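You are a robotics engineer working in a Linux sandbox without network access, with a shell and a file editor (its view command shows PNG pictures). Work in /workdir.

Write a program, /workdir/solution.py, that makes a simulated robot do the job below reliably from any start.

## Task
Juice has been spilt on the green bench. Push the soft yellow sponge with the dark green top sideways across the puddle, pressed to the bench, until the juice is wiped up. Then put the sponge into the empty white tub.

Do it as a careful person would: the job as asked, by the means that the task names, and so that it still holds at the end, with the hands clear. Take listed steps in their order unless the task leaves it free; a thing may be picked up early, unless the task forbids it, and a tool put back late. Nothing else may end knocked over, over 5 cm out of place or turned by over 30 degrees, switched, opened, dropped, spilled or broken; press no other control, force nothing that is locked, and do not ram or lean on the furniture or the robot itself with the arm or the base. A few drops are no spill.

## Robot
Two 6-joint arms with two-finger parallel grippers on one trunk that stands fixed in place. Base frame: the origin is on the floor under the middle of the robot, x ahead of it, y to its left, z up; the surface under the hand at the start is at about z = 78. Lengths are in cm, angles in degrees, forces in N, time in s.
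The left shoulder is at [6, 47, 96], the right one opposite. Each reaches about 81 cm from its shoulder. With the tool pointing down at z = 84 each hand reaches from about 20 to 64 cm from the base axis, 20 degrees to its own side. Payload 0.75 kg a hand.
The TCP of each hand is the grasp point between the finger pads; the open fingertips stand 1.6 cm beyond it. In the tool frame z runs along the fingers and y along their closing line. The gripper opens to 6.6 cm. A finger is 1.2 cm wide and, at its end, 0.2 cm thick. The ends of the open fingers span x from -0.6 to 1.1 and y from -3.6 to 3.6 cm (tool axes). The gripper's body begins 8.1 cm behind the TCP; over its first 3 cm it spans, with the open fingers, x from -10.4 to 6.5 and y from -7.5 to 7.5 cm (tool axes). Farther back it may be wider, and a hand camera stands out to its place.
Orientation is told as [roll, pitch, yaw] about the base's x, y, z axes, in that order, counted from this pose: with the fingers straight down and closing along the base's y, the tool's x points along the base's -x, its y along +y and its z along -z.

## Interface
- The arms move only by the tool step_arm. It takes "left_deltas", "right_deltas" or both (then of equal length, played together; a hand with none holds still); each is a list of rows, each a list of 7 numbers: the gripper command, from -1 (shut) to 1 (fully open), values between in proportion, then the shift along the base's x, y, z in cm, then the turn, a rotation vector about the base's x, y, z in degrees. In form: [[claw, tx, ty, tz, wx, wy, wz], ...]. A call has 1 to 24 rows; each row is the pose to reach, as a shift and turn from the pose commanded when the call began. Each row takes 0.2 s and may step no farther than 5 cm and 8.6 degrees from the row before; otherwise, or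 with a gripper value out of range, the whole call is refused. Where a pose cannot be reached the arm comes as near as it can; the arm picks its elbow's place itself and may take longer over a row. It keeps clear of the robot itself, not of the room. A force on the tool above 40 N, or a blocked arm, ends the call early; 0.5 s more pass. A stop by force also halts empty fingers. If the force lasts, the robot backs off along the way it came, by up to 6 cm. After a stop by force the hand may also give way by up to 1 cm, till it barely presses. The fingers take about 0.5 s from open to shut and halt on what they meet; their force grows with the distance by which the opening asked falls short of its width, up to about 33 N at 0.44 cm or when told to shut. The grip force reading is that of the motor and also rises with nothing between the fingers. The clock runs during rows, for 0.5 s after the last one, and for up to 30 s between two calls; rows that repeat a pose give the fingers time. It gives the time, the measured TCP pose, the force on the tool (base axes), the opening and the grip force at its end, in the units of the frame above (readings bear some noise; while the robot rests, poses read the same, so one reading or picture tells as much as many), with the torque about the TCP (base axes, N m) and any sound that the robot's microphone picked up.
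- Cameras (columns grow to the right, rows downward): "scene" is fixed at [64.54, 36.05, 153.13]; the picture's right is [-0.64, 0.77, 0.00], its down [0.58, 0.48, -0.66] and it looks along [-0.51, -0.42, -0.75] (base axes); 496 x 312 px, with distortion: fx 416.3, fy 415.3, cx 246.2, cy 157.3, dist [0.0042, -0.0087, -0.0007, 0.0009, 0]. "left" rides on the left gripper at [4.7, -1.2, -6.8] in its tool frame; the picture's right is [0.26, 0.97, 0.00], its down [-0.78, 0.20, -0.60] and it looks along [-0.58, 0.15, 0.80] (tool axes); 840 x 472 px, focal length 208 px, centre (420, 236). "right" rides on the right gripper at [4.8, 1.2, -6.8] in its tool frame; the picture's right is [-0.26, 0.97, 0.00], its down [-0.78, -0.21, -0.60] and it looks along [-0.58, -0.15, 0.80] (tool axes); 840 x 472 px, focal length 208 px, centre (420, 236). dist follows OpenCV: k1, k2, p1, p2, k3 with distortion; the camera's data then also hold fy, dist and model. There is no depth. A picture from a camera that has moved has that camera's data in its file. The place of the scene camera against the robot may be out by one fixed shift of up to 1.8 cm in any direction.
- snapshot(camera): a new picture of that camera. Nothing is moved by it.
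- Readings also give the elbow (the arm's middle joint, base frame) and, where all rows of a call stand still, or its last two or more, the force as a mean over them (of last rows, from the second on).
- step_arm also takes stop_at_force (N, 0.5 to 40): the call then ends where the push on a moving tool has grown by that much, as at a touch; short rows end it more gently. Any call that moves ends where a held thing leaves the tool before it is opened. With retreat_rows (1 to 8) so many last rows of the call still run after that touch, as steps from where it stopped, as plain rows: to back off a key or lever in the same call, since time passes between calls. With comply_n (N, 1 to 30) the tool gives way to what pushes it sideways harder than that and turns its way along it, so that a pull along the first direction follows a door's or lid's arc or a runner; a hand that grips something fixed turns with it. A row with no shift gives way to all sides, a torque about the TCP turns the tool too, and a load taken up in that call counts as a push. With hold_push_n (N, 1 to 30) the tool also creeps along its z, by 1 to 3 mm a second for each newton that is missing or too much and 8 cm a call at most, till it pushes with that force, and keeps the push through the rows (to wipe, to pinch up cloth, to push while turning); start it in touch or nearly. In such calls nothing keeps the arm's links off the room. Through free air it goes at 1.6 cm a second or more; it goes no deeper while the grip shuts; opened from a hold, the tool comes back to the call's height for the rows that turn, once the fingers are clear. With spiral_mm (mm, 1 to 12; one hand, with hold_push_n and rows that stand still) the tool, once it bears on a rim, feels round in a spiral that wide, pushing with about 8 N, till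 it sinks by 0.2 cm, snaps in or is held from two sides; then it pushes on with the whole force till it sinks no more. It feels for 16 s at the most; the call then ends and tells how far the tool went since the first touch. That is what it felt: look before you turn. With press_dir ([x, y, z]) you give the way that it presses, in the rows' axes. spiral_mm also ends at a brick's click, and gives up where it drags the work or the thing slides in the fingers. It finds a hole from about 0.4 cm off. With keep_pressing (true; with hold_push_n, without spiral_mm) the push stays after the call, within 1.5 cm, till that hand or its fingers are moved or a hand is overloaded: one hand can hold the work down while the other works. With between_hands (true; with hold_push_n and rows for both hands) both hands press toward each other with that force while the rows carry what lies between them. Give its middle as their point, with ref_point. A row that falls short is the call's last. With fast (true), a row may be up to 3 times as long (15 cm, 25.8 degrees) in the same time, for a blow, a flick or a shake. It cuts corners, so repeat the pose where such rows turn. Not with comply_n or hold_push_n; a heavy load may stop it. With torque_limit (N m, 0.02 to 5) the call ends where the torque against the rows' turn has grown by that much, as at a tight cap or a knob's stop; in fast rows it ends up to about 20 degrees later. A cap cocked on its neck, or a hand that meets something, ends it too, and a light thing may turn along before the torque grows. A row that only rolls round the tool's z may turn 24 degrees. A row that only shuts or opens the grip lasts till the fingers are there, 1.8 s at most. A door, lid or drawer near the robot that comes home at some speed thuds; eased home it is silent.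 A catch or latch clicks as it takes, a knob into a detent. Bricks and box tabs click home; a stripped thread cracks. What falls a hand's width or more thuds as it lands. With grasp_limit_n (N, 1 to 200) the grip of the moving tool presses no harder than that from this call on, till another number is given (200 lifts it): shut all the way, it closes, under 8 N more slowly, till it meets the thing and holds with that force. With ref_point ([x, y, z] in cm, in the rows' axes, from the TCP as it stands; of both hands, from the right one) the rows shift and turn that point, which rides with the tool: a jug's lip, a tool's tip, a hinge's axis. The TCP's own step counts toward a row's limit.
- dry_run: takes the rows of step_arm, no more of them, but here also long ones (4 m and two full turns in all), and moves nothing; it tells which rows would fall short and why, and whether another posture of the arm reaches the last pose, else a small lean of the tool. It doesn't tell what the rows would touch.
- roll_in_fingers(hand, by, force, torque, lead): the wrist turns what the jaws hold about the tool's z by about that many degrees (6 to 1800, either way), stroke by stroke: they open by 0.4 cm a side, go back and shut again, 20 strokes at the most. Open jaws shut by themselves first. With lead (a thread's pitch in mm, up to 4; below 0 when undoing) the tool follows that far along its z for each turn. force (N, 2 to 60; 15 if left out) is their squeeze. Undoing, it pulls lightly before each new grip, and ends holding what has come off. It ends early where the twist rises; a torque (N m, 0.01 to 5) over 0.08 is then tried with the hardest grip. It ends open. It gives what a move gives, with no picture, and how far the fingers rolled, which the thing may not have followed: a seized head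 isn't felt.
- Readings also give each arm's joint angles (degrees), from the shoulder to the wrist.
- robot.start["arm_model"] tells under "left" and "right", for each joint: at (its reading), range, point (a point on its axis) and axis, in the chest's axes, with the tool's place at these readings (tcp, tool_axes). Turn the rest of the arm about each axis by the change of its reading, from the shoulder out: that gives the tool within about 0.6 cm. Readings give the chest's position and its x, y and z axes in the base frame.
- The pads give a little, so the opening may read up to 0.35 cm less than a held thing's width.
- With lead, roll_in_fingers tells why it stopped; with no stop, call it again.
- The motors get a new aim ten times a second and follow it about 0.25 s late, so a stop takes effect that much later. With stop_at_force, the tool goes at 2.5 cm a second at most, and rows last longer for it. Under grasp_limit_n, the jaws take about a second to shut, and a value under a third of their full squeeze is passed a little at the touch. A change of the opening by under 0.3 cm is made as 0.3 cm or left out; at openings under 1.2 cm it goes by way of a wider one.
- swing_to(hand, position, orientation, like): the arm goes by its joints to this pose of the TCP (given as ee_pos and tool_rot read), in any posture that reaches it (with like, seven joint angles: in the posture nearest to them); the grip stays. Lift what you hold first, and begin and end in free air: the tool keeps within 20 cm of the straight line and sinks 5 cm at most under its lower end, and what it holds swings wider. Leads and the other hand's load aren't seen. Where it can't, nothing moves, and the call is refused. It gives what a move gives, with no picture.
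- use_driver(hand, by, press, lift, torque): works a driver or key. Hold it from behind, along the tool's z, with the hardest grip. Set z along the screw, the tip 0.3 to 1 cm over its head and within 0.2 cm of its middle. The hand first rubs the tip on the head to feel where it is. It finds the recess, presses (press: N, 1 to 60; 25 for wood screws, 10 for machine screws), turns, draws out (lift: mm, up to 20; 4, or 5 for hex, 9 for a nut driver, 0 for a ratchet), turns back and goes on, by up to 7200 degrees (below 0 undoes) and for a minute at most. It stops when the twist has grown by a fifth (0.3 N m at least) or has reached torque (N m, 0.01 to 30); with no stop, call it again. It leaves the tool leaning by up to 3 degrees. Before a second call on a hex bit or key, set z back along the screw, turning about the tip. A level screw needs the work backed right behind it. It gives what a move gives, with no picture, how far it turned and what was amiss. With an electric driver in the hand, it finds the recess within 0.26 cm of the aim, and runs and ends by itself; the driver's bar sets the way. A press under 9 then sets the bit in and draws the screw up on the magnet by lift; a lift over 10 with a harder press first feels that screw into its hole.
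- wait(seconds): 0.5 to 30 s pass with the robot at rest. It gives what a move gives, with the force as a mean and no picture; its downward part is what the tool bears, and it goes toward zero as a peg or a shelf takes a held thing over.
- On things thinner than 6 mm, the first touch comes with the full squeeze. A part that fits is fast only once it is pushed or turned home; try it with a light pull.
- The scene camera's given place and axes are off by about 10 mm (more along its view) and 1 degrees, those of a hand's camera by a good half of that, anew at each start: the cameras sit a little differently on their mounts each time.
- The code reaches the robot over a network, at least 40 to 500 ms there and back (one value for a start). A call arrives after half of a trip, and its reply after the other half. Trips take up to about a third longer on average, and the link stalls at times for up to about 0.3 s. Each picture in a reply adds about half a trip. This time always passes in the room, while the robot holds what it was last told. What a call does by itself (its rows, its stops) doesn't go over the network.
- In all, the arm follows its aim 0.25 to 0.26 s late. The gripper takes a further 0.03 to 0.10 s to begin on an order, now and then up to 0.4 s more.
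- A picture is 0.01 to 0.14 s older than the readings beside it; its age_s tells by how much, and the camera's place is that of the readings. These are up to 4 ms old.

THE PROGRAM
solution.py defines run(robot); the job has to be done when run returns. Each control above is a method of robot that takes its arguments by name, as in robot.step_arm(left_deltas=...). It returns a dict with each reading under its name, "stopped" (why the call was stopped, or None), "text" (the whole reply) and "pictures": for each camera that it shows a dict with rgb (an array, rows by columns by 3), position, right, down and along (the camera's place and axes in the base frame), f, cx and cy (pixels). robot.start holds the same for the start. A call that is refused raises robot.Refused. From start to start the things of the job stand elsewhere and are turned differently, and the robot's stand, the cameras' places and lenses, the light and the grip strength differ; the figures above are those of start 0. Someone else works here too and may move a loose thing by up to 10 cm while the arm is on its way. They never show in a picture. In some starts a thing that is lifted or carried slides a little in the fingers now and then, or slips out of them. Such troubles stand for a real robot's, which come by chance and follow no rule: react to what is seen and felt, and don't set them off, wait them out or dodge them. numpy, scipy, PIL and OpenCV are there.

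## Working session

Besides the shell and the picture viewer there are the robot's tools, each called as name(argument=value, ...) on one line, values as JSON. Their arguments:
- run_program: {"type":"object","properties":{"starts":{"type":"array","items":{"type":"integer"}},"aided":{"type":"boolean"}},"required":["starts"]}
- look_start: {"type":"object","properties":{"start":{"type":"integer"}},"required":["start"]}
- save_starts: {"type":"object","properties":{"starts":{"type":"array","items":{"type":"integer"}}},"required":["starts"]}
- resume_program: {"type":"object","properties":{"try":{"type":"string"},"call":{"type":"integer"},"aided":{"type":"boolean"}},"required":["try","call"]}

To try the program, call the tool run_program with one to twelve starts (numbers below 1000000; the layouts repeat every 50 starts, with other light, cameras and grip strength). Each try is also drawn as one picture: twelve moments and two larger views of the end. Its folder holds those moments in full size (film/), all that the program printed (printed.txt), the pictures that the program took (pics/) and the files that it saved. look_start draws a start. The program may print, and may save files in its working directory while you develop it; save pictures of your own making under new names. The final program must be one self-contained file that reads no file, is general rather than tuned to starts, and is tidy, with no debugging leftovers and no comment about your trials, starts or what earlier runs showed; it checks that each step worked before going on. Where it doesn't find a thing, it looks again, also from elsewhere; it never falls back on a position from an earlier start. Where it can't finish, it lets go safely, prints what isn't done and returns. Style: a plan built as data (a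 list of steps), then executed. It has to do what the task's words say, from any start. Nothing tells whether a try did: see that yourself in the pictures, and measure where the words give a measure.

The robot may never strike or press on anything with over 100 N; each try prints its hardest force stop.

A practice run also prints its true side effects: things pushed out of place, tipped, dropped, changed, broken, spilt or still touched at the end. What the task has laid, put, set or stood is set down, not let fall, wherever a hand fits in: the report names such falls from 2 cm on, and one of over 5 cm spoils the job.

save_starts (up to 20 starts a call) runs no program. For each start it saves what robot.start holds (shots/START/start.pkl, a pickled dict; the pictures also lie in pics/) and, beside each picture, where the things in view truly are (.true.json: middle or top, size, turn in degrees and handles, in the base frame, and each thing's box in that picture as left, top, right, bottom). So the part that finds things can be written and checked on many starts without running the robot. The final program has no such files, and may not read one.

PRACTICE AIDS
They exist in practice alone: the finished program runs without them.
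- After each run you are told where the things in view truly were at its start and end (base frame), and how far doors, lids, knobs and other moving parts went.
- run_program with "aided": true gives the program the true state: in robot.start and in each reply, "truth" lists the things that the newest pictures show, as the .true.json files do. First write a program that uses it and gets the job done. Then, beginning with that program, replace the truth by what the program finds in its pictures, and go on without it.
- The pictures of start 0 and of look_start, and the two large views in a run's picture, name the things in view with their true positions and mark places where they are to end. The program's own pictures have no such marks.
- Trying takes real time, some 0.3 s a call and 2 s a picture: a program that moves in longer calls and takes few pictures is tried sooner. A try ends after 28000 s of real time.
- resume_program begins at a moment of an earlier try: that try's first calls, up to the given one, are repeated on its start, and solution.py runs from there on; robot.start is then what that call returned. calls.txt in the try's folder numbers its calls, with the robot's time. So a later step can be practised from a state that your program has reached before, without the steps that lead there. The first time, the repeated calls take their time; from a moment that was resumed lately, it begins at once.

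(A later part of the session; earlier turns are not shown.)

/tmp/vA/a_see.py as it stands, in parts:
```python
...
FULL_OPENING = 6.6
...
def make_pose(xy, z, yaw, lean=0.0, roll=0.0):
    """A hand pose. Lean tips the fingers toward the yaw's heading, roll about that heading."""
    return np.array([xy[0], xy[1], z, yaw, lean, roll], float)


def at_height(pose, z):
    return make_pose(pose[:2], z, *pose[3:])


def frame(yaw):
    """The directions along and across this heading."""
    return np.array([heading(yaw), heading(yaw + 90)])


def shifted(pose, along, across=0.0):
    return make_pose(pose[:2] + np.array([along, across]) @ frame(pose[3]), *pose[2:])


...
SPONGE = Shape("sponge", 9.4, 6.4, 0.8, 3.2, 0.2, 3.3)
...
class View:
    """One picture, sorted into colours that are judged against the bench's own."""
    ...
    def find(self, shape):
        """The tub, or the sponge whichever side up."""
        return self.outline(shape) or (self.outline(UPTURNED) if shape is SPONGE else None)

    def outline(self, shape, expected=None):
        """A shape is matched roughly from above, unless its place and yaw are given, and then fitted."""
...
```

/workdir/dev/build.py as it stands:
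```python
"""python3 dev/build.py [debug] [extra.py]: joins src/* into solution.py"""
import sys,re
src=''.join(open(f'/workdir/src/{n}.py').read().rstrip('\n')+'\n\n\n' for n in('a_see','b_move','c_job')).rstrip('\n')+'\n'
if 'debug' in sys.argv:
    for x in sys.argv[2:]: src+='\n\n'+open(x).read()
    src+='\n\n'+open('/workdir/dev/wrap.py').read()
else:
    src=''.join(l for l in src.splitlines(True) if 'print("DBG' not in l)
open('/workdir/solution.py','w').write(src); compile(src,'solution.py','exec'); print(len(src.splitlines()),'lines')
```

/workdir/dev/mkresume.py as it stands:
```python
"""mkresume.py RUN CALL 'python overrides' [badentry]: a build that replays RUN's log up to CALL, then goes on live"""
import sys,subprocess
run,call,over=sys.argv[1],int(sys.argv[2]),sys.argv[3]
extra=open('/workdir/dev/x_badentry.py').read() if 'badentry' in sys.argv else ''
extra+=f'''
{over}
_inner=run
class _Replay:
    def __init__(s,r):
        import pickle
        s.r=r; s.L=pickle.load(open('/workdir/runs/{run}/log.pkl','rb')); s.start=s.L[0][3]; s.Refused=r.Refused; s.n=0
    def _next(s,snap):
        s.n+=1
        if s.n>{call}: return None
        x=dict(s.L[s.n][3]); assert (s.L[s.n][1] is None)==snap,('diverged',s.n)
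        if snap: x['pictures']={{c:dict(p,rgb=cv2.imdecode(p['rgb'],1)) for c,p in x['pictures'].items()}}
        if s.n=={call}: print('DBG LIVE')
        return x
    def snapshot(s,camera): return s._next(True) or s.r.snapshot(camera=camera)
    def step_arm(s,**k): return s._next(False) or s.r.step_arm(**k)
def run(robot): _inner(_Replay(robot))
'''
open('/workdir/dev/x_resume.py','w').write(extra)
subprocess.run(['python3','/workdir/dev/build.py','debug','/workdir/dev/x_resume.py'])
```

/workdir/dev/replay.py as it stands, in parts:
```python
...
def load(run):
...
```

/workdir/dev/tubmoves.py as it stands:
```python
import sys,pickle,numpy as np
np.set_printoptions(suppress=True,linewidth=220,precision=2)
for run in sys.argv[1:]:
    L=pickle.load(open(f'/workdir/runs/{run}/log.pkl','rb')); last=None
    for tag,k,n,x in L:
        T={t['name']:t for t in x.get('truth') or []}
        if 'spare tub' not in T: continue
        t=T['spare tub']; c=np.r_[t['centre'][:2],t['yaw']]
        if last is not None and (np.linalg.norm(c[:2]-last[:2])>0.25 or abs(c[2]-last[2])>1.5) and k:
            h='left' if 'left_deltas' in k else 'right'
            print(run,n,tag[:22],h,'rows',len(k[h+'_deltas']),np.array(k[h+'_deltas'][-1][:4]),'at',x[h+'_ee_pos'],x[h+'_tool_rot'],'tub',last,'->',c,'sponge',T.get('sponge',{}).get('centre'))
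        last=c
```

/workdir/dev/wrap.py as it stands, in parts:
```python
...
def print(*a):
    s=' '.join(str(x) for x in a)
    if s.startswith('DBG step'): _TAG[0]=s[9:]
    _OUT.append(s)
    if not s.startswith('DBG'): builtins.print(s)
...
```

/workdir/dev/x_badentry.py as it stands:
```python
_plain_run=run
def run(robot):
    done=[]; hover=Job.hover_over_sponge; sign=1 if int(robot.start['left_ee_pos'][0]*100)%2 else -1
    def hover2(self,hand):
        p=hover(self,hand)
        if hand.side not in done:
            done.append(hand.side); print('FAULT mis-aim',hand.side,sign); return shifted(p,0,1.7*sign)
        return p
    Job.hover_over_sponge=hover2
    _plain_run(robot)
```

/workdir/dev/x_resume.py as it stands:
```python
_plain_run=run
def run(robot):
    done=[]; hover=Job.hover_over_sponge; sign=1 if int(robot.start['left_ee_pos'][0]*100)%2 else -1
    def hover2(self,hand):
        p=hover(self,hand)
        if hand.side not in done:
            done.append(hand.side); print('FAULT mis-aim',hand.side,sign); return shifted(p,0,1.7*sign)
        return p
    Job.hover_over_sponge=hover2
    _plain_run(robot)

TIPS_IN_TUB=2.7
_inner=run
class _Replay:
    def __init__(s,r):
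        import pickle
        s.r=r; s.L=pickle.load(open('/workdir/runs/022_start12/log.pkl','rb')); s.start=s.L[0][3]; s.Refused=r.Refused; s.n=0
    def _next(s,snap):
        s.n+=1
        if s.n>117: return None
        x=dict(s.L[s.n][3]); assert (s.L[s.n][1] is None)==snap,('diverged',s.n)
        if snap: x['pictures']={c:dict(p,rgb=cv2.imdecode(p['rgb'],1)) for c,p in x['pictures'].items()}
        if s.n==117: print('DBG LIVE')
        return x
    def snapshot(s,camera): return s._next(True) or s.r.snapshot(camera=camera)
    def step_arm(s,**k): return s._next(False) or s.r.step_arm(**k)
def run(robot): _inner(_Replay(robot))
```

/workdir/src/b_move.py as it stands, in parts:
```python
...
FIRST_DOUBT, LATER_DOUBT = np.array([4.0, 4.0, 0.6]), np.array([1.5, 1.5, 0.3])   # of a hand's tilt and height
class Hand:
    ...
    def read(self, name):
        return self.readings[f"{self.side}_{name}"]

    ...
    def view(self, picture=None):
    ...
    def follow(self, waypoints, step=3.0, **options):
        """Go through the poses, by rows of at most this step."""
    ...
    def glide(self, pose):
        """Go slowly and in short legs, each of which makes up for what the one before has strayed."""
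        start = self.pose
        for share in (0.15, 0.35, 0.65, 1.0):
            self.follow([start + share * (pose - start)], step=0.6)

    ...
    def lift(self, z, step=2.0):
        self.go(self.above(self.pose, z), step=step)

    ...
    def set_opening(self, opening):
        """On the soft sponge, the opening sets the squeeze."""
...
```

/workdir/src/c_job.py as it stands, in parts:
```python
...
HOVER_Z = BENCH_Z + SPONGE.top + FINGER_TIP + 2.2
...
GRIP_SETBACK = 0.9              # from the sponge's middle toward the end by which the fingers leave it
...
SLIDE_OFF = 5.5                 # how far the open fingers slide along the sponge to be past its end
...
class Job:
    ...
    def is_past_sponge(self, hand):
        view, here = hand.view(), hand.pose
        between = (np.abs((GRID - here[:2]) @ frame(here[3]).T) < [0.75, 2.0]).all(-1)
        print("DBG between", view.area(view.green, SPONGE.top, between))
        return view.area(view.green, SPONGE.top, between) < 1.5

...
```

```bash
cd /workdir && cat > dev/skew.py <<'E'
import sys,glob,pickle,re,os,numpy as np
def wrap(a,p=180): return (a+p/2)%p-p/2
def syaw(t):
    cc=np.array(t['corners'])[:,:2]; e=max([cc[1]-cc[0]+cc[2]-cc[3],cc[2]-cc[1]+cc[3]-cc[0]],key=np.linalg.norm); return np.degrees(np.arctan2(e[1],e[0]))
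for r in sorted(glob.glob('/workdir/runs/0*')):
    name=r.split('/')[-1]
    if name<sys.argv[1] or not os.path.exists(r+'/log.pkl') or name[:3] in('023','024'): continue
    L=pickle.load(open(r+'/log.pkl','rb')); tr=open(r+'/trace.txt').read()
    stops=sum(1 for tag,k,n,x in L[1:] if k and tag.startswith('wipe') and x['stopped'])
    for tag,k,n,x in L[1:]:
        if k and tag.startswith('set the sponge') and k['right_deltas'][-1][0]==1:
            T=[t for t in x.get('truth') or [] if t['name']=='sponge']
            seg=tr[:tr.index('#%d t'%n)]
            lean=float(re.findall(r'DBG stroke .* (\S+)\n',seg)[-1]); held=float(re.findall(r'DBG held_at \[(.*?)\]',seg)[-1].split()[4])
            pud=re.findall(r'DBG puddle (\[.*?\])',seg)[-1]
            btw=re.findall(r'DBG between (\S+)',tr[tr.index('#%d t'%n):].split('DBG step')[0])
            left=re.findall(r'DBG left (.*)',tr[tr.index('#%d t'%n):])[:1]
            if T:
                y=x['right_tool_rot'][2]; d=np.array(T[0]['centre'][:2])-x['right_ee_pos'][:2]; a=np.radians(y)
                print(name,pud,'grasp %.0f wipe %.0f'%(held,lean),'skew %.0f'%wrap(syaw(T[0])-y),'along %.1f across %.1f top %.1f'%(d@[np.cos(a),np.sin(a)],d@[-np.sin(a),np.cos(a)],T[0]['top_z']),'stops',stops,btw,left[0][:50] if left else '')
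            break
E
python3 dev/skew.py 013
```

```text
013_start1 [47.48 -2.  ] grasp -0 wipe 16 skew -3 along 0.3 across 0.0 top 81.2 stops 3 ['0.0'] []
013_start13 [45.78 -2.53] grasp 0 wipe 10 skew -4 along 0.9 across 0.1 top 81.2 stops 0 ['0.0'] []
013_start18 [47.97 -2.84] grasp 0 wipe 14 skew 5 along 0.9 across 0.0 top 81.2 stops 0 ['0.6875'] []
013_start2 [46.14  2.27] grasp 0 wipe 22 skew -1 along 0.6 across -0.1 top 81.2 stops 0 ['0.0'] []
013_start59 [46.42 -2.74] grasp 0 wipe 12 skew 5 along 0.9 across -0.1 top 81.2 stops 0 ['0.0'] []
013_start62 [51.6  -7.43] grasp 0 wipe 12 skew 10 along 1.2 across 0.2 top 81.2 stops 0 ['0.0'] []
014_start50 [45.97 -2.09] grasp 0 wipe 12 skew 1 along 0.8 across 0.1 top 81.2 stops 0 ['0.0'] []
014_start53 [45.83 -2.7 ] grasp 0 wipe 10 skew 6 along 0.9 across 0.1 top 81.2 stops 0 ['0.0'] []
014_start54 [46.47 -3.  ] grasp 0 wipe 10 skew 1 along 0.5 across -0.1 top 81.2 stops 0 ['0.0'] []
014_start56 [46.99 -6.99] grasp 0 wipe 4 skew 4 along 0.4 across 0.0 top 81.2 stops 0 ['0.0'] []
014_start58 [51.63 -7.51] grasp 0 wipe 12 skew 5 along 0.6 across 0.0 top 81.2 stops 0 ['0.0'] []
014_start60 [46.16 -7.82] grasp 0 wipe 0 skew -0 along 1.5 across 0.3 top 81.2 stops 1 ['0.0'] []
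014_start61 [46.15 -8.69] grasp -0 wipe 0 skew 2 along 1.7 across 0.6 top 81.2 stops 0 ['0.0'] []
014_start65 [45.85 -1.97] grasp -0 wipe 12 skew 2 along 0.7 across 0.0 top 81.2 stops 2 ['0.0'] []
014_start66 [46.19 -6.99] grasp 0 wipe 2 skew 7 along 0.6 across -0.3 top 81.2 stops 1 ['0.0'] []
014_start67 [46.82 -2.65] grasp 0 wipe 12 skew 3 along 0.3 across -0.1 top 81.2 stops 0 ['0.0'] []
015_start50 [45.81 -2.31] grasp -0 wipe 10 skew -1 along 1.0 across 0.0 top 81.2 stops 4 ['0.0'] []
015_start53 [45.91 -2.92] grasp -1 wipe 10 skew 5 along 0.9 across -0.0 top 81.2 stops 0 ['0.0'] []
015_start54 [46.86 -2.83] grasp 0 wipe 12 skew -1 along 0.3 across 0.0 top 81.2 stops 0 ['0.0'] []
015_start56 [46.93 -7.11] grasp 0 wipe 2 skew -0 along 0.5 across -0.0 top 81.2 stops 0 ['0.0'] []
015_start58 [51.6  -7.56] grasp -1 wipe 12 skew -1 along 0.7 across 0.0 top 81.2 stops 2 ['0.0'] []
015_start60 [46.2  -7.77] grasp 0 wipe 0 skew 7 along 0.9 across 0.7 top 81.2 stops 1 [] []
015_start65 [45.85 -1.98] grasp 0 wipe 0 skew 0 along 0.9 across 0.0 top 81.2 stops 0 ['0.0'] [(array([46.8, -1.4]), 16.1)]
015_start66 [46.38 -6.96] grasp 0 wipe 2 skew 8 along 0.7 across -0.2 top 81.2 stops 0 ['0.0'] []
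016_start103 [46.25 -2.48] grasp 0 wipe 12 skew 6 along 0.9 across 0.2 top 81.2 stops 0 ['0.0'] []
016_start116 [46.41 -6.98] grasp 0 wipe 2 skew 6 along 0.5 across -0.2 top 81.2 stops 0 ['0.0'] []
016_start53 [45.94 -2.79] grasp -0 wipe 10 skew 7 along 0.9 across 0.1 top 81.2 stops 2 ['0.0'] []
019_start27 [51.23 -7.37] grasp 0 wipe 10 skew -3 along 0.5 across -0.2 top 81.2 stops 1 ['0.0'] []
019_start77 [51.04 -6.74] grasp -0 wipe 12 skew -5 along 0.7 across -0.7 top 81.2 stops 2 ['0.0'] []
020_start12 [51.  -7.4] grasp 0 wipe 12 skew 11 along 0.7 across 0.5 top 81.2 stops 0 ['0.0'] []
020_start27 [51.22 -7.31] grasp 0 wipe 10 skew -2 along 0.7 across -0.2 top 81.2 stops 0 ['0.0'] []
021_start12 [50.97 -7.49] grasp 0 wipe 12 skew 9 along 1.4 across 0.2 top 81.2 stops 1 ['0.0'] []
021_start27 [51.25 -7.1 ] grasp -0 wipe 12 skew -2 along 0.6 across -0.2 top 81.2 stops 0 ['0.0'] []
027_start35 [51.86  1.54] grasp -0 wipe 38 skew 3 along 0.5 across -0.2 top 81.2 stops 0 ['0.0'] []
027_start52 [46.05  2.48] grasp 0 wipe 32 skew -2 along 0.7 across -0.2 top 81.2 stops 0 ['0.0'] []
027_start76 [46.11  2.77] grasp 0 wipe 34 skew 9 along 0.6 across 0.0 top 81.2 stops 1 ['0.0'] []
027_start85 [51.52  2.49] grasp 0 wipe 38 skew -5 along 0.6 across -0.3 top 81.2 stops 0 ['0.0'] []
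029_start46 [46.81  2.68] grasp 0 wipe 36 skew -1 along 1.1 across 0.0 top 81.2 stops 0 ['0.0'] []
029_start48 [46.51  2.14] grasp 0 wipe 32 skew 18 along 2.2 across 0.7 top 81.5 stops 0 ['5.75', '5.75', '6.25'] []
```

```bash
cd /workdir && cat dev/replay.py; cat > dev/skewsee.py <<'E'
import sys,pickle,cv2,numpy as np
src=''.join(open(f'/workdir/src/{n}.py').read()+'\n\n' for n in('a_see','b_move','c_job'))
G={'print':lambda *a:None}; import types; M=types.ModuleType('sol'); sys.modules['sol']=M; M.__dict__.update(G); exec(src,M.__dict__)
from sol import *
np.set_printoptions(suppress=True,precision=2,linewidth=200)
L=pickle.load(open('/workdir/runs/029_start48/log.pkl','rb'))
class R:
    start=L[0][3]
job=Job(R); h=job.hands['right']; h.tilt=np.array([-2.95,-0.07]); h.rise=-0.17; h.doubt=LATER_DOUBT
for n in (28,54,59,64,67):
    tag,k,_,x=L[n]
    if k is not None: print(n,'not snap'); continue
    h.readings.update(x)
    p=x['pictures']['right']; v=View(dict(p,rgb=cv2.imdecode(p['rgb'],1)),h); here=h.pose
    for name,s in (('exp',v.outline(SPONGE,(shifted(here,GRIP_SETBACK)[:2],here[3]))),('free',v.outline(SPONGE))):
        print(n,name,here,s and (frame(here[3])@(s.xy-here[:2]),round(wrap(s.yaw-here[3],180),1),s.coverage,s.tilt,round(s.rise,2)))
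E
python3 dev/skewsee.py
```

```text
# replays the pictures of a run through the current perception: python3 dev/replay.py run [side]
import sys,pickle,numpy as np,cv2
np.set_printoptions(suppress=True,linewidth=200,precision=2)
G={}; exec(''.join(open(f'/workdir/src/{n}.py').read()+'\n' for n in('a_see','b_move','c_job')),G)
class R: pass
def load(run):
    L=pickle.load(open(f'/workdir/runs/{run}/log.pkl','rb')); r=R(); r.start=L[0][3]; rd=dict(r.start); H={s:G['Hand'](r,s,rd) for s in('left','right')}
    for tag,k,n,x in L[1:]:
        if k is not None:
            rd.update(x)
            for s in H:
                if s+'_deltas' in k: H[s].opening=round((k[s+'_deltas'][-1][0]+1)*3.3,3)
            continue
        for c,p in x['pictures'].items():
            yield tag,n,c,H.get(c),dict(p,rgb=cv2.imdecode(p['rgb'],1)),{t['name']:t for t in x.get('truth') or []}
if __name__=='__main__':
    for tag,n,c,h,p,T in load(sys.argv[1]):
        if h is None or (len(sys.argv)>2 and c!=sys.argv[2]): continue
        v=h.view(p)
        for sh,name in((G['SPONGE'],'sponge'),(G['TUB'],'spare tub')):
            s=v.find(sh)
            if s: 
                near=np.linalg.norm(s.xy-v.tcp[:2])<8
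                print(n,c[0],name[:6],'tcp',v.tcp,'err',s.xy-T[name]['centre'][:2] if name in T else s.xy,'yaw %.0f cov %.2f'%(s.yaw,s.coverage),'tilt',s.tilt,'rise %.2f'%s.rise,'mount',h.mount)
                if near and h.opening==6.6: h.learn(s)
```

```bash
cd /workdir && sed -i 's/^from sol import \*/from sol import *\nfrom builtins import print/' dev/skewsee.py && python3 dev/skewsee.py
```

```text
28 not snap
54 exp [ 27.7   -8.57 106.37  -0.05   2.21  -1.99] None
54 free [ 27.7   -8.57 106.37  -0.05   2.21  -1.99] (array([8.22, 3.24]), np.float64(-56.7), 0.8055555555555556, array([-5.4 , -3.19]), np.float64(-1.18))
59 exp [ 27.7   -8.57 106.37  -0.05   2.21  -1.99] None
59 free [ 27.7   -8.57 106.37  -0.05   2.21  -1.99] (array([8.34, 2.95]), np.float64(-56.8), 0.7777777777777778, array([-3.66, -5.59]), np.float64(-1.42))
64 exp [ 27.7   -8.57 106.37  -0.05   2.21  -1.99] None
64 free [ 27.7   -8.57 106.37  -0.05   2.21  -1.99] (array([6.35, 8.52]), np.float64(-57.5), 0.7777777777777778, array([-4.4 , -2.56]), np.float64(-0.8))
67 exp [ 27.7   -8.57 106.37  -0.05   2.21  -1.99] None
67 free [ 27.7   -8.57 106.37  -0.05   2.21  -1.99] None
```

```bash
cd /workdir && sed -i 's/    h.readings.update(x)/    h.readings.update([y for t,kk,m,y in L[1:n] if kk][-1])/; s/(28,54,59,64,67)/(27,54,59,64,67)/' dev/skewsee.py && python3 dev/skewsee.py
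```

```text
27 exp [34.31 -5.47 81.89 -0.04 -0.02  0.1 ] (array([ 1.06, -0.1 ]), np.float64(-1.2), 0.9166666666666666, array([-2.32, -0.06]), np.float64(-0.17))
27 free [34.31 -5.47 81.89 -0.04 -0.02  0.1 ] (array([ 1.06, -0.1 ]), np.float64(-1.2), 0.9166666666666666, array([-2.32, -0.06]), np.float64(-0.17))
54 exp [ 33.05  -6.7   81.12 104.75   0.43  -0.21] (array([2.58, 0.57]), np.float64(18.6), 0.8055555555555556, array([-5.11, -3.78]), np.float64(-0.37))
54 free [ 33.05  -6.7   81.12 104.75   0.43  -0.21] (array([2.58, 0.57]), np.float64(18.6), 0.8055555555555556, array([-5.14, -3.82]), np.float64(-0.37))
59 exp [ 33.39  -8.32  81.37 104.96   0.68  -0.14] (array([2.71, 0.59]), np.float64(18.2), 0.75, array([-2.58, -4.47]), np.float64(-0.53))
59 free [ 33.39  -8.32  81.37 104.96   0.68  -0.14] (array([2.67, 0.59]), np.float64(18.2), 0.7777777777777778, array([-3.07, -6.15]), np.float64(-0.64))
64 exp [ 31.76  -1.44  81.03 105.05   0.38  -0.35] (array([2.65, 0.62]), np.float64(17.4), 0.7777777777777778, array([-4.4 , -2.81]), np.float64(-0.28))
64 free [ 31.76  -1.44  81.03 105.05   0.38  -0.35] (array([2.65, 0.62]), np.float64(17.4), 0.7777777777777778, array([-4.42, -2.83]), np.float64(-0.28))
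67 exp [43.67 -1.14 98.67 50.26 16.39 -1.7 ] None
67 free [43.67 -1.14 98.67 50.26 16.39 -1.7 ] None
```

```bash
cd /workdir && cat > dev/o1.py <<'E'
def _skew(hand):
    here=hand.pose; s=hand.view().find(SPONGE)
    print('SKEW',s and (frame(here[3])@(s.xy-here[:2]),round(wrap(s.yaw-here[3],180),1),round(s.coverage,2)),here)
    return s and wrap(s.yaw-here[3],180)
class _End(Exception): pass
def _let_go(self,hand):
    hand.set_opening(FULL_OPENING)
    start=hand.pose
    for k in range(3):
        sk=_skew(hand)
        if abs(sk)<6: break
        here=hand.pose
        hand.follow([make_pose(here[:2],start[2]-0.7,here[3]+sk,*here[4:])],step=0.6)
    sk=_skew(hand)
    start=at_height(hand.pose,start[2])
    hand.glide(shifted(start,-SLIDE_OFF)); print('PAST',self.is_past_sponge(hand)); _skew(hand)
    hand.lift(HOVER_Z+1,step=0.8); _skew(hand)
    raise _End
Job.let_go=_let_go
E
python3 dev/mkresume.py 029_start48 48 "$(cat dev/o1.py)"
```

```text
1155 lines
```

resume_program(try="029_start48", call=48, aided=true)

```text
start 48: the program ran to its end; ended at 86 s after 15 calls; force stops 0; side effects: none; picture: runs/030_start48/film.png
truly, at the start (base frame, cm): sponge middle [35.0, -6.3, 79.6]; spare tub middle [38.7, 19.0, 80.7], turned 56.0 degrees; hinge lug middle [55.8, 25.7, 79.2], turned 178.0 degrees; hinge lug middle [57.9, 23.1, 79.2], turned -18.0 degrees; hinge lug middle [58.1, 27.4, 80.3], turned -43.0 degrees; hinge lug middle [59.0, 22.7, 79.5], turned 93.0 degrees; hinge lug middle [58.4, 26.5, 79.4], turned 1.0 degrees; hinge lug middle [56.8, 30.2, 78.5], turned -178.0 degrees; hinge lug middle [59.0, 23.1, 79.8], turned 178.0 degrees; turquoise parts tub middle [59.7, 30.8, 81.7], turned 82.0 degrees; hinge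 lug middle [59.7, 24.7, 79.8], turned 20.0 degrees; hinge lug middle [58.9, 27.6, 78.6], turned 169.0 degrees; hinge lug middle [60.6, 22.3, 79.7], turned 99.0 degrees; hinge lug middle [58.8, 29.7, 79.6], turned -165.0 degrees; hinge lug middle [58.4, 30.8, 79.2], turned -86.0 degrees; hinge lug middle [59.4, 30.1, 79.2], turned -164.0 degrees
truly, at the end (base frame, cm): sponge middle [30.1, 0.1, 79.6]; spare tub middle [38.7, 19.0, 80.7], turned 56.0 degrees; rubber stamp middle [54.0, -15.0, 81.9], turned -90.0 degrees; hinge lug middle [56.8, 30.2, 78.5], turned -178.0 degrees; hinge lug middle [58.1, 27.4, 80.3], turned -43.0 degrees; hinge lug middle [55.8, 25.7, 79.2], turned 178.0 degrees; turquoise parts tub middle [59.7, 30.8, 81.7], turned 82.0 degrees; hinge lug middle [58.4, 26.5, 79.4], turned 1.0 degrees; hinge lug middle [59.1, 35.8, 79.8], turned -39.0 degrees; hinge lug middle [58.4, 30.8, 79.2], turned -86.0 degrees; hinge lug middle [57.9, 23.1, 79.2], turned -18.0 degrees; ink pad middle [54.6, -29.0, 78.9], turned 90.0 degrees; hinge lug middle [58.8, 29.7, 79.6], turned -165.0 degrees; hinge lug middle [58.9, 27.6, 78.6], turned 169.0 degrees; hinge lug middle [59.4, 30.1, 79.2], turned -164.0 degrees; hinge lug middle [58.6, 38.5, 78.5], turned -130.0 degrees
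truly, parts that move: ink pad lid turns from 0 (shut) to 180 (open) degrees: 180 at the start, 180 to 180 on the way, 180 at the end
SKEW (array([2.18, 0.58]), np.float64(18.7), 0.67) [ 31.55  -1.45  80.96 104.86   0.5   -0.17]
SKEW (array([2.14, 0.21]), np.float64(7.7), 0.78) [ 31.39  -1.5   80.21 123.66   0.81   0.48]
SKEW (array([ 2.15, -0.08]), np.float64(0.4), 0.69) [ 31.38  -1.49  80.16 131.35   0.84   0.54]
SKEW (array([ 2.15, -0.08]), np.float64(0.4), 0.69) [ 31.38  -1.49  80.16 131.35   0.84   0.54]
PAST True
SKEW (array([7.42, 0.03]), np.float64(1.8), 0.72) [ 35.05  -5.66  80.9  131.13   0.75   0.12]
SKEW (array([7.51, 0.32]), np.float64(1.4), 0.92) [ 35.22  -5.47  86.05 131.33   0.75   0.44]
Traceback (most recent call last):
  File "solution.py", line 1152, in run
    try: _run(p)
         ~~~~^^^
  File "solution.py", line 1122, in run
    def run(robot): _inner(_Replay(robot))
                    ~~~~~~^^^^^^^^^^^^^^^^
  File "solution.py", line 1072, in run
    step.action(job, *hands)
    ~~~~~~~~~~~^^^^^^^^^^^^^
  File "solution.py", line 904, in hand_over
    self.set_down(hand, max(options, key=lambda option: option[0])[1])
    ~~~~~~~~~~~~~^^^^^^^^^^^^^^^^^^^^^^^^^^^^^^^^^^^^^^^^^^^^^^^^^^^^^
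  File "solution.py", line 877, in set_down
    self.let_go(hand)
    ~~~~~~~~~~~^^^^^^
  File "solution.py", line 1106, in _let_go
    raise _End
<run_path>._End
```

```bash
cd /workdir && sed 's/spare tub/rubber stamp/g; s/>0.25/>0.15/' dev/tubmoves.py > dev/stampmoves.py && python3 dev/stampmoves.py $(ls runs | grep -E '^0(1[3-9]|2[0-9])' | while read r; do [ -f runs/$r/log.pkl ] && echo $r; done) | cut -c1-230; python3 - <<'E'
import glob,pickle,numpy as np
G=[]
for f in sorted(glob.glob('/workdir/runs/0[12]*/log.pkl')):
    if f.split('/')[3]<'013': continue
    for tag,k,n,x in pickle.load(open(f,'rb'))[1:]:
        if not k: continue
        h='left' if 'left_deltas' in k else 'right'
        if abs(k[h+'_deltas'][-1][0]-0.1515)<0.01: G.append(x[h+'_gripper_force'])
G=np.sort(G); print(len(G),G[G<4.5])
E
```

```text
027_start52 43 wipe the juice up right rows 20 [ 0.15 -8.74 -1.63  0.11] at [47.26, -1.74, 79.97] [-4.3, -33.8, 50.7] tub [ 54. -15. -90.] -> [ 53.9 -15.  -88. ] sponge [48.5, -1.3, 80.2]
029_start46 43 wipe the juice up right rows 20 [ 0.15 -7.1  -3.67  0.12] at [48.69, -2.27, 79.82] [-3.1, -36.7, 50.3] tub [ 54. -15. -90.] -> [ 53.7 -15.  -84. ] sponge [49.8, -1.3, 80.5]
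1287 [0.  0.  0.  0.  0.  0.  0.  0.  0.  0.  0.  0.  0.  0.  0.  0.1 0.1 0.1
 0.1 0.1 0.1 0.1 0.1 0.1 0.1 0.1 0.1 0.1 0.1 0.1 2.3 2.7 2.7 2.8 2.8 3.1
 3.3 3.3 3.3 3.5 3.8 4.4]
```

```bash
cd /workdir && python3 - <<'E'
import glob,re,numpy as np
R=[]
for f in sorted(glob.glob('/workdir/runs/0[12]*/trace.txt')):
    if f.split('/')[3]<'013': continue
    for m in re.findall(r'DBG held_at \[(.*?)\]',open(f).read()):
        v=[float(a) for a in m.split()]
        R.append(v[4])
        if v[4]>7: print(f.split('/')[3],v)
print(len(R))
E
cat dev/x_entry.py | head -60; cat dev/fake.py | head -50
```

```text
013_start59 [31.11, -4.92, 80.89, -73.03, 12.25, -0.08]
013_start62 [33.52, -4.13, 80.93, -83.25, 14.5, 0.05]
014_start58 [33.23, -2.58, 80.82, -91.12, 10.3, 0.01]
015_start58 [33.36, -2.57, 80.82, -92.1, 8.4, -0.1]
019_start77 [36.31, -0.98, 80.55, -123.82, 13.66, -0.03]
020_start27 [38.67, -1.69, 80.84, -92.07, 16.22, -0.1]
022_start12 [32.14, -4.18, 80.84, -76.84, 12.26, -0.34]
022_start27 [40.02, -1.17, 80.53, -101.28, 19.59, 0.25]
022_start64 [30.66, -3.92, 80.71, -105.06, 8.27, -0.13]
024_start12 [32.14, -4.18, 80.84, -76.84, 12.26, -0.34]
025_start50 [49.97, -10.21, 80.94, 73.57, 12.52, -0.42]
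025_start58 [33.54, -2.99, 80.73, -94.08, 10.33, -0.05]
112
def run(robot):
    job=Job(robot); hand=job.hands['right']; job.park(job.hands['left'])
    if [t for t in robot.start['truth'] if t['name']=='sponge'][0]['centre'][1]>-10: job.park(hand); hand=job.hands['left']
    job.find_sponge(hand)
    SEQ={0:[(0.8,0.3,19),(0.5,0.9,17),(-0.1,0.9,14),(-0.4,0.9,10),(-1.0,0.9,0)],
         1:[(0.8,0.8,16),(-0.2,0.8,13),(-1.0,0.9,0)]}
    for k in range(10):
        try: hover=job.hover_over_sponge(hand)
        except Trouble as t: print(t); job.find_sponge(hand); continue
        across=heading(hover[3]+90); side=(1,-1)[k%2]; var=(0,1,0,2,2)[k//2]
        def finger_at(gap, depth, roll):
            pose = make_pose(hover[:2] + side * (SPONGE.width / 2 + gap) * across, SPONGE_TOP - depth, hover[3], hover[4], -side * roll)
            pose[:3] -= tool_axes(pose) @ [0, side * FULL_OPENING / 2, FINGER_TIP]
            return pose
        def true():
            t=[t for t in hand.readings['truth'] if t['name']=='sponge'][0]; return np.array(t['centre'][:2]),t['top_z']
        def state():
            p=hand.pose; tip=p[:3]+tool_axes(p)@[0, side * FULL_OPENING / 2, FINGER_TIP]; c,top=true()
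            return '(%.2f %.2f %.0f|%.1f %.1f)'%((tip[:2]-hover[:2])@across*side-3.2,SPONGE_TOP-tip[2],abs(p[5]),-(c-c0)@across*side,top-81.2)
        c0,_=true()
        if var<2:
            hand.go(finger_at(0.8,-1.2,22 if var==0 else 19),0.6); o=state()
            for w in SEQ[var]: hand.follow([finger_at(*w)],step=0.4); o+=state()
            hand.follow([finger_at(-1.1,1.5,0)],step=0.4); o+=state()
        else:
            g=(0.35,0.5,0.7,1.0)[k-6]; o=''
            for d in (-0.8,0.2,1.5): hand.follow([finger_at(g,d,0)],step=0.4); o+=state()
        v=hand.view(); seen,here=v.find(SPONGE),hand.pose
        print('DBG E v%d out%+.1f'%(var,-side*across@heading(hand.azimuth(hover))),o,'cov %.2f off %.2f dyaw %.0f rise %.2f'%(seen.coverage,(seen.xy-here[:2])@across*-side,wrap(seen.yaw-here[3],180),seen.rise-hand.rise) if seen else None,'yel',int((v.yellow&grow(v.green,12)).sum()))
        hand.lift(HOVER_Z,1.0)
        if seen: job.seen[SPONGE]=seen
    hand.lift(90)
    for w in (4.6,3.6,6.6): hand.set_opening(w); print('DBG E empty',w,hand.read('grip_width'),hand.read('gripper_force'))
# kinematic stand-in for catching slips of the pen: rows are reached exactly, pictures are drawn flat
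import sys,pickle,json,numpy as np,cv2
from scipy.spatial.transform import Rotation as Ro
D=np.diag([-1.,1,-1])
class Fake:
    class Refused(Exception): pass
    def __init__(s,i):
        s.start=d=pickle.load(open(f'/workdir/shots/{i}/start.pkl','rb')); s.st={k:v for k,v in d.items() if k!='pictures'}; T={}
        for c in d['pictures']: T.update({t['name']:t for t in json.load(open(f'/workdir/shots/{i}/pics/000_{c}.true.json'))['things']})
        cc=np.array(T['sponge']['corners'])[:,:2]; e=max([cc[1]-cc[0],cc[2]-cc[1]],key=np.linalg.norm)
        s.sp=np.r_[T['sponge']['centre'][:2],np.degrees(np.arctan2(e[1],e[0]))]; s.tub=np.r_[T['spare tub']['centre'][:2],T['spare tub']['yaw']]
        s.stamp=np.array(T.get('rubber stamp',{'centre':[54,-20]})['centre'][:2]); s.pud=s.stamp-[8,-17]; s.wet=True; s.held=None; s.h=3.2
        s.cam={}; d['truth']=s.truth()
        for h in('left','right'):
            R=s.R(h); p=d['pictures'][h]; s.cam[h]=(R.T@(p['position']-np.array(d[h+'_ee_pos'])),R.T@np.array([p['right'],p['down'],p['along']]).T)
    def R(s,h): return Ro.from_euler('xyz',s.st[h+'_tool_rot'],degrees=True).as_matrix()@D
    def step_arm(s,**k):
        h='left' if 'left_deltas' in k else 'right'; rows=np.array(k[h+'_deltas']); assert len(rows)<=24
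        q=np.r_[np.zeros((1,7)),rows]
        assert np.linalg.norm(np.diff(q[:,1:4],axis=0),axis=1).max()<=5
        Q=Ro.from_rotvec(q[:,4:],degrees=True); assert np.degrees((Q[1:]*Q[:-1].inv()).magnitude()).max()<=8.6
        s.st[h+'_ee_pos']=list(np.round(s.st[h+'_ee_pos']+rows[-1,1:4],2)); s.st[h+'_tool_rot']=list(np.round(Ro.from_matrix(Q[-1].as_matrix()@s.R(h)@D).as_euler('xyz',degrees=True),1))
        H=s.hands[h]; a=np.array(s.st[h+'_joint angles']); J=[0,1,3,4,5,6]
        for _ in range(5): a[J]=H.joints_for(np.array(s.st[h+'_ee_pos']),s.R(h),a[J])[0]
        s.st[h+'_joint angles']=list(a)
        w=(rows[-1,0]+1)*3.3; s.st[h+'_grip_width']=w; s.st[h+'_gripper_force']=max(0,6.4-w)*3.2; s.st['clock']+=.5+.2*len(rows)
        y=np.radians(s.st[h+'_tool_rot'][2]); ax=np.array([np.cos(y),np.sin(y)]); ac=np.array([-ax[1],ax[0]]); d=s.st[h+'_ee_pos'][:2]-s.sp[:2]
        if w<6 and np.linalg.norm(d-rows[-1,1:3])<6: s.sp=np.r_[s.st[h+'_ee_pos'][:2]+.9*ax,s.st[h+'_tool_rot'][2]]
        elif s.st[h+'_ee_pos'][2]<82.5 and np.linalg.norm(d)<3: s.sp[:2]+=(d@ac)*ac
        if 'hold_push_n' in k: s.wet=False
        return dict(s.st,stopped=None,text='',truth=s.truth())
    def truth(s): return [dict(name='spare tub',centre=[*s.tub[:2],80.7],yaw=s.tub[2]),dict(name='sponge',centre=[*s.sp[:2].round(1),79.6],top_z=81.2,corners=[[*(s.sp[:2]+a*4.5*np.array([np.cos(t),np.sin(t)])+b*3*np.array([-np.sin(t),np.cos(t)])),78] for t in [np.radians(s.sp[2])] for a,b in((1,1),(-1,1),(-1,-1),(1,-1))])]
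    def wait(s,seconds): return dict(s.st,stopped=None,text='')
    def snapshot(s,camera):
        p=dict(s.start['pictures'][camera])
        if camera!='scene':
            R=s.R(camera); p['position']=s.st[camera+'_ee_pos']+R@s.cam[camera][0]; A=R@s.cam[camera][1]; p['right'],p['down'],p['along']=A.T
            u=np.indices((472,840))[::-1].transpose(1,2,0); ray=np.dstack([(u-[p['cx'],p['cy']])/p['f'],np.ones((472,840))])@A.T
            at=lambda z:p['position'][:2]+ray[...,:2]*((78+z-p['position'][2])/np.minimum(ray[...,2:],-1e-3))
            im=np.zeros((472,840,3),np.uint8)+np.uint8([25,105,90]); X=at(0); im[X[...,0]<25]=70
            if s.wet: im[np.linalg.norm((X-s.pud)/[4,3.3],axis=-1)<1]=(220,150,70)
            for z in range(8): im[np.linalg.norm(at(z)-s.stamp,axis=-1)<1.8]=(100+15*z,65+10*z,30+5*z)
            im[G['TUB'].distance(at(5.45),s.tub[:2],s.tub[2])<0]=220
            im[G['SPONGE'].distance(at(3.2),s.sp[:2],s.sp[2])<0]=(40,90,50); p['rgb']=im
        return {'pictures':{camera:p}}
G={}; exec(open('/workdir/solution.py').read(),G)
G['SLACK'][:]=0
import os; os.chdir('/tmp')
for i in sys.argv[1:]:
    r=Fake(int(i)); r.hands={h:G['Hand'](r,h,r.st) for h in('left','right')}; G['_OUT'].clear(); G['_LOG'].clear(); G['run'](r); print(i,r.st['clock'],r.sp,r.tub)
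```

```bash
cd /workdir && for r in 015_start50 019_start77 027_start76; do echo $r; sed -n '/DBG step wipe/,/DBG step see which/p' runs/$r/trace.txt | grep -v "true \|watch\|snap" | cut -c1-215 | head -18; done; python3 - <<'E'
import pickle
for tag,k,n,x in pickle.load(open('/workdir/runs/027_start76/log.pkl','rb'))[1:]:
    if k and x['stopped']: print(x['text'][:900]); break
E
```

```text
015_start50
DBG step wipe the juice up
  #33 t41.2 r n5 d[ 6.58  2.58 -0.6 ] -> [44.82, -11.78, 84.49] rot [-0.8, -3.1, 76.7] F [-17.3, -14.0, -0.1] w 3.71 g 5.8   
  #34 t43.3 r n2 d[0 0 0] -> [44.86, -11.75, 84.51] rot [-0.9, -3.1, 76.4] F [1.5, 1.8, -0.3] w 6.59 g 0.1   
  #35 t44.4 r n2 d[0 0 0] -> [44.86, -11.76, 84.51] rot [-0.8, -3.1, 76.4] F [0.2, 0.8, 0.7] w 6.59 g 0.1   
  #36 t45.6 r n2 d[0 0 0] -> [44.91, -11.79, 84.5] rot [-0.9, -3.1, 76.5] F [3.5, 2.9, 0.5] w 3.82 g 0.0   
  #37 t46.7 r n2 d[0 0 0] -> [44.9, -11.8, 84.5] rot [-0.9, -3.1, 76.5] F [3.6, 3.4, 0.1] w 3.82 g 0.0   
  #38 t48.4 r n5 d[ 6.85  2.62 -0.6 ] -> [51.51, -9.0, 83.72] rot [-2.1, -8.4, 48.7] F [-21.0, -16.1, 0.1] w 3.82 g 0.1   
Could not wipe the juice up: the sponge is not in the right hand.
  #39 t50.4 r n3 d[0. 0. 0.] -> [51.64, -8.94, 83.68] rot [-2.3, -8.5, 48.6] F [1.8, 0.9, 0.4] w 6.59 g 0.1   
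  #40 t51.9 r n4 d[0.22 0.2  4.1 ] -> [51.7, -9.05, 85.22] rot [-2.2, -7.5, 48.3] F [-1.2, -1.8, -7.4] w 6.59 g 0.0   
DBG step find the sponge
  #41 t54.3 r n8 d[-15.19  -4.5   12.24] -> [37.2, -13.17, 98.87] rot [-1.0, 0.3, 47.3] F [12.8, 12.8, 0.8] w 6.59 g 0.0   
DBG sight sponge Sighting(xy=array([ 46.65, -10.31]), yaw=np.float64(71.746246929226), coverage=0.9444444444444444, tilt=array([-1.09, -2.35]), rise=np.float64(0.11522718120919294))
  #43 t56.2 r n4 d[ 9.69  2.66 -1.68] -> [46.4, -10.6, 98.36] rot [-1.2, -3.4, 42.1] F [-20.6, -18.4, -8.2] w 6.59 g 0.0   
DBG sight sponge Sighting(xy=array([ 45.56, -10.41]), yaw=np.float64(71.85551857140499), coverage=0.9166666666666666, tilt=array([ 1.59, -1.46]), rise=np.float64(-0.447392064904113))
DBG step take the sponge
  #45 t58.7 r n7 d[ -1.21   0.12 -13.37] -> [45.42, -10.49, 85.61] rot [-0.2, 1.7, 71.8] F [2.6, 2.5, 5.1] w 6.59 g 0.0   
DBG sight sponge Sighting(xy=array([ 45.47, -10.51]), yaw=np.float64(72.16742344305489), coverage=0.8888888888888888, tilt=array([ 0.76, -0.81]), rise=np.float64(-0.09933647874562111))
019_start77
DBG step wipe the juice up
  #35 t43.8 r n17 d[19.78 15.29  0.38] -> [55.92, -14.28, 82.2] rot [-3.9, -10.3, 42.5] F [26.4, 17.5, -3.0] w 3.82 g 5.8   
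  #36 t44.6 r n1 d[0.09 0.19 1.66] -> [56.12, -14.09, 83.9] rot [-2.3, -12.9, 42.2] F [25.5, 16.9, -1.9] w 3.82 g 5.5   
  #38 t46.4 r n4 d[-0.29 -0.42 -4.7 ] -> [56.24, -14.28, 82.01] rot [-3.0, -13.9, 42.6] F [5.7, 4.1, 5.9] w 3.82 g 5.8   
  #39 t47.5 r n2 d[-0.02  0.34 -0.67] -> [56.3, -14.18, 81.33] rot [-2.6, -13.3, 42.2] F [-21.7, -13.4, 3.4] w 3.85 g 5.9   
  #40 t49.1 r n6 d[0. 0. 0.] -> [56.39, -14.14, 80.88] rot [-2.6, -13.5, 42.1] F [-0.4, 0.3, -0.4] w 3.96 g 6.7 P stopped in row 5 (right hand): the held thing left the tool; the commanded pose is now the measured o
DBG stroke [ 56.1  -14.2   44.43  -1.16] 41.84537796528374 12.0
  #42 t54.0 r n19 d[-11.96  12.98   0.  ] -> [46.22, -2.08, 80.49] rot [-3.6, -15.3, 41.9] F [-10.4, -23.4, 8.1] w 3.89 g 7.9 P  
DBG stroke [ 45.66  -0.05  57.34 -13.09] 41.84537796528374 12.0
  #44 t59.1 r n20 d[ 10.47 -10.28   0.  ] -> [53.98, -9.36, 80.28] rot [-0.6, -13.0, 43.8] F [-25.3, -10.1, 8.5] w 3.89 g 7.9 P  
  #45 t60.0 r n1 d[ 0.65 -0.72  0.  ] -> [54.64, -10.09, 80.22] rot [-0.6, -12.9, 43.8] F [-25.5, -8.5, 8.4] w 3.89 g 7.4 P  
DBG stroke [ 54.86 -15.3   43.19  -2.27] 41.84537796528374 12.0
  #47 t65.1 r n20 d[-8.86  4.93  0.  ] -> [49.32, -8.74, 80.11] rot [-4.8, -13.6, 40.7] F [12.6, -5.5, 9.3] w 3.96 g 10.1 P  
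  #48 t66.6 r n4 d[-2.59  2.9   0.  ] -> [46.09, -5.46, 80.19] rot [-4.3, -13.3, 40.8] F [-7.0, -21.7, 9.4] w 3.92 g 8.4 P  
  #49 t67.7 r n2 d[0.14 0.27 4.71] -> [44.17, -4.78, 81.09] rot [-3.4, -10.3, 41.3] F [-1.5, -3.8, -8.6] w 3.89 g 6.8   
  #50 t69.0 r n2 d[ 2.14 -0.92  2.82] -> [44.4, -4.69, 81.71] rot [-3.6, -10.9, 41.5] F [-1.2, -1.9, 0.0] w 3.96 g 6.5  stopped in row 1 (right hand): the held thing left the tool; the commanded pose is now the meas
  #51 t70.0 r n2 d[ 2.14 -0.62  3.2 ] -> [46.1, -5.63, 83.19] rot [-4.5, -12.8, 41.0] F [13.2, 15.5, -3.9] w 3.96 g 6.6   
DBG step see which hand is to take over
027_start76
DBG step wipe the juice up
  #33 t46.2 r n16 d[19.25  5.92  0.49] -> [53.05, -2.22, 82.55] rot [-1.5, -32.2, 51.5] F [21.3, 18.0, -5.4] w 3.86 g 6.6   
  #34 t47.4 r n1 d[ 0.26 -0.1   1.15] -> [53.14, -2.11, 83.63] rot [0.0, -34.3, 50.5] F [19.4, 17.4, -5.6] w 3.86 g 6.6   
  #36 t49.3 r n4 d[-0.27 -0.31 -4.75] -> [53.34, -1.94, 82.37] rot [-0.3, -35.7, 51.3] F [4.5, 3.6, 6.6] w 3.86 g 6.5   
  #37 t50.7 r n3 d[ 0.   -0.02 -1.24] -> [53.31, -1.91, 81.36] rot [-0.2, -35.4, 51.4] F [-13.4, -10.8, 7.6] w 3.89 g 7.2   
  #38 t52.6 r n6 d[0. 0. 0.] -> [53.36, -1.89, 81.17] rot [-0.1, -35.4, 51.3] F [-7.4, -5.9, 9.2] w 3.89 g 7.1 P  
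DBG stroke [53.16 -2.15 39.91  8.51] 51.17630145134679 34.0
  #40 t57.6 r n18 d[-13.42  10.4   -0.01] -> [42.11, 7.28, 80.19] rot [-1.0, -34.8, 51.0] F [-3.9, -21.0, 10.9] w 3.93 g 8.7 P  
DBG stroke [42.28 11.45 55.52  0.79] 51.17630145134679 34.0
  #42 t63.0 r n20 d[11.81 -5.25 -0.03] -> [50.04, 5.05, 80.11] rot [2.6, -34.4, 51.5] F [-19.0, -7.4, 11.3] w 3.95 g 8.7 P  
  #43 t64.1 r n2 d[ 1.55 -1.25 -0.  ] -> [51.73, 3.76, 80.13] rot [2.5, -34.2, 51.6] F [-22.9, -10.7, 11.1] w 3.93 g 8.9 P  
DBG stroke [50.79 -5.09 37.55  5.57] 51.17630145134679 34.0
  #45 t69.8 r n20 d[-9.47 -1.93  0.08] -> [47.04, -1.52, 80.18] rot [-3.3, -35.5, 50.7] F [-2.3, -3.9, 1.2] w 3.99 g 6.4 P stopped in row 20 (right hand): the held thing left the tool; the commanded pose is now the 
  #46 t73.4 r n14 d[-9.49  7.09 -0.05] -> [39.23, 5.06, 80.01] rot [-0.2, -36.2, 50.5] F [-1.5, -19.4, 10.2] w 3.91 g 7.9 P  
  #47 t74.5 r n2 d[0.15 0.29 4.77] -> [37.85, 5.25, 81.04] rot [-0.1, -33.4, 50.6] F [0.8, -2.7, -7.4] w 3.89 g 7.1   
  #48 t75.6 r n2 d[ 1.3  -0.57  2.2 ] -> [38.68, 5.19, 83.27] rot [0.0, -36.0, 50.8] F [10.6, 20.1, -6.2] w 3.86 g 6.4   
DBG step see which hand is to take over
clock: 39.4
left_ee_pos: [33.87, 30.87, 101.68]
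left_tool_rot: [-1.9, -0.9, -0.3]
left_force: [3.1, -1.1, 2.8]
left_mean force: [4.08, -1.65, -1.18]
left_wrist_torque: [0.08, 0.34, -0.01]
left_grip_width: 6.59
left_gripper_force: 0.0
left_joint angles: [29.3, -7.5, 0.0, 106.8, 1.2, 79.0, 28.7]
left_elbow: [7.7, 45.99, 126.5]
right_ee_pos: [33.75, -8.16, 80.63]
right_tool_rot: [0.0, -0.4, 118.8]
right_force: [3.6, 5.3, 3.7]
right_mean force: [-0.31, 0.62, 7.8]
right_wrist_torque: [-0.41, 0.22, 0.04]
right_grip_width: 3.89
right_gripper_force: 6.9
right_joint angles: [54.3, 35.9, 0.0, 86.8, 0.3, 57.2, -64.7]
right_elbow: [19.1, -28.8, 116.79]
right joints allow a turn about the tool's z of: [240.0, -110.0]
chest position: [-0.01, 0.01, 96.0]
chest axes: [[1.0, 0.0, 0.0001], [0.0, 1.0, 0.0], [-0.0001, 0.0, 1.0]]
stopped in row 3 (right hand): the held thing left the tool; the commanded pose
```

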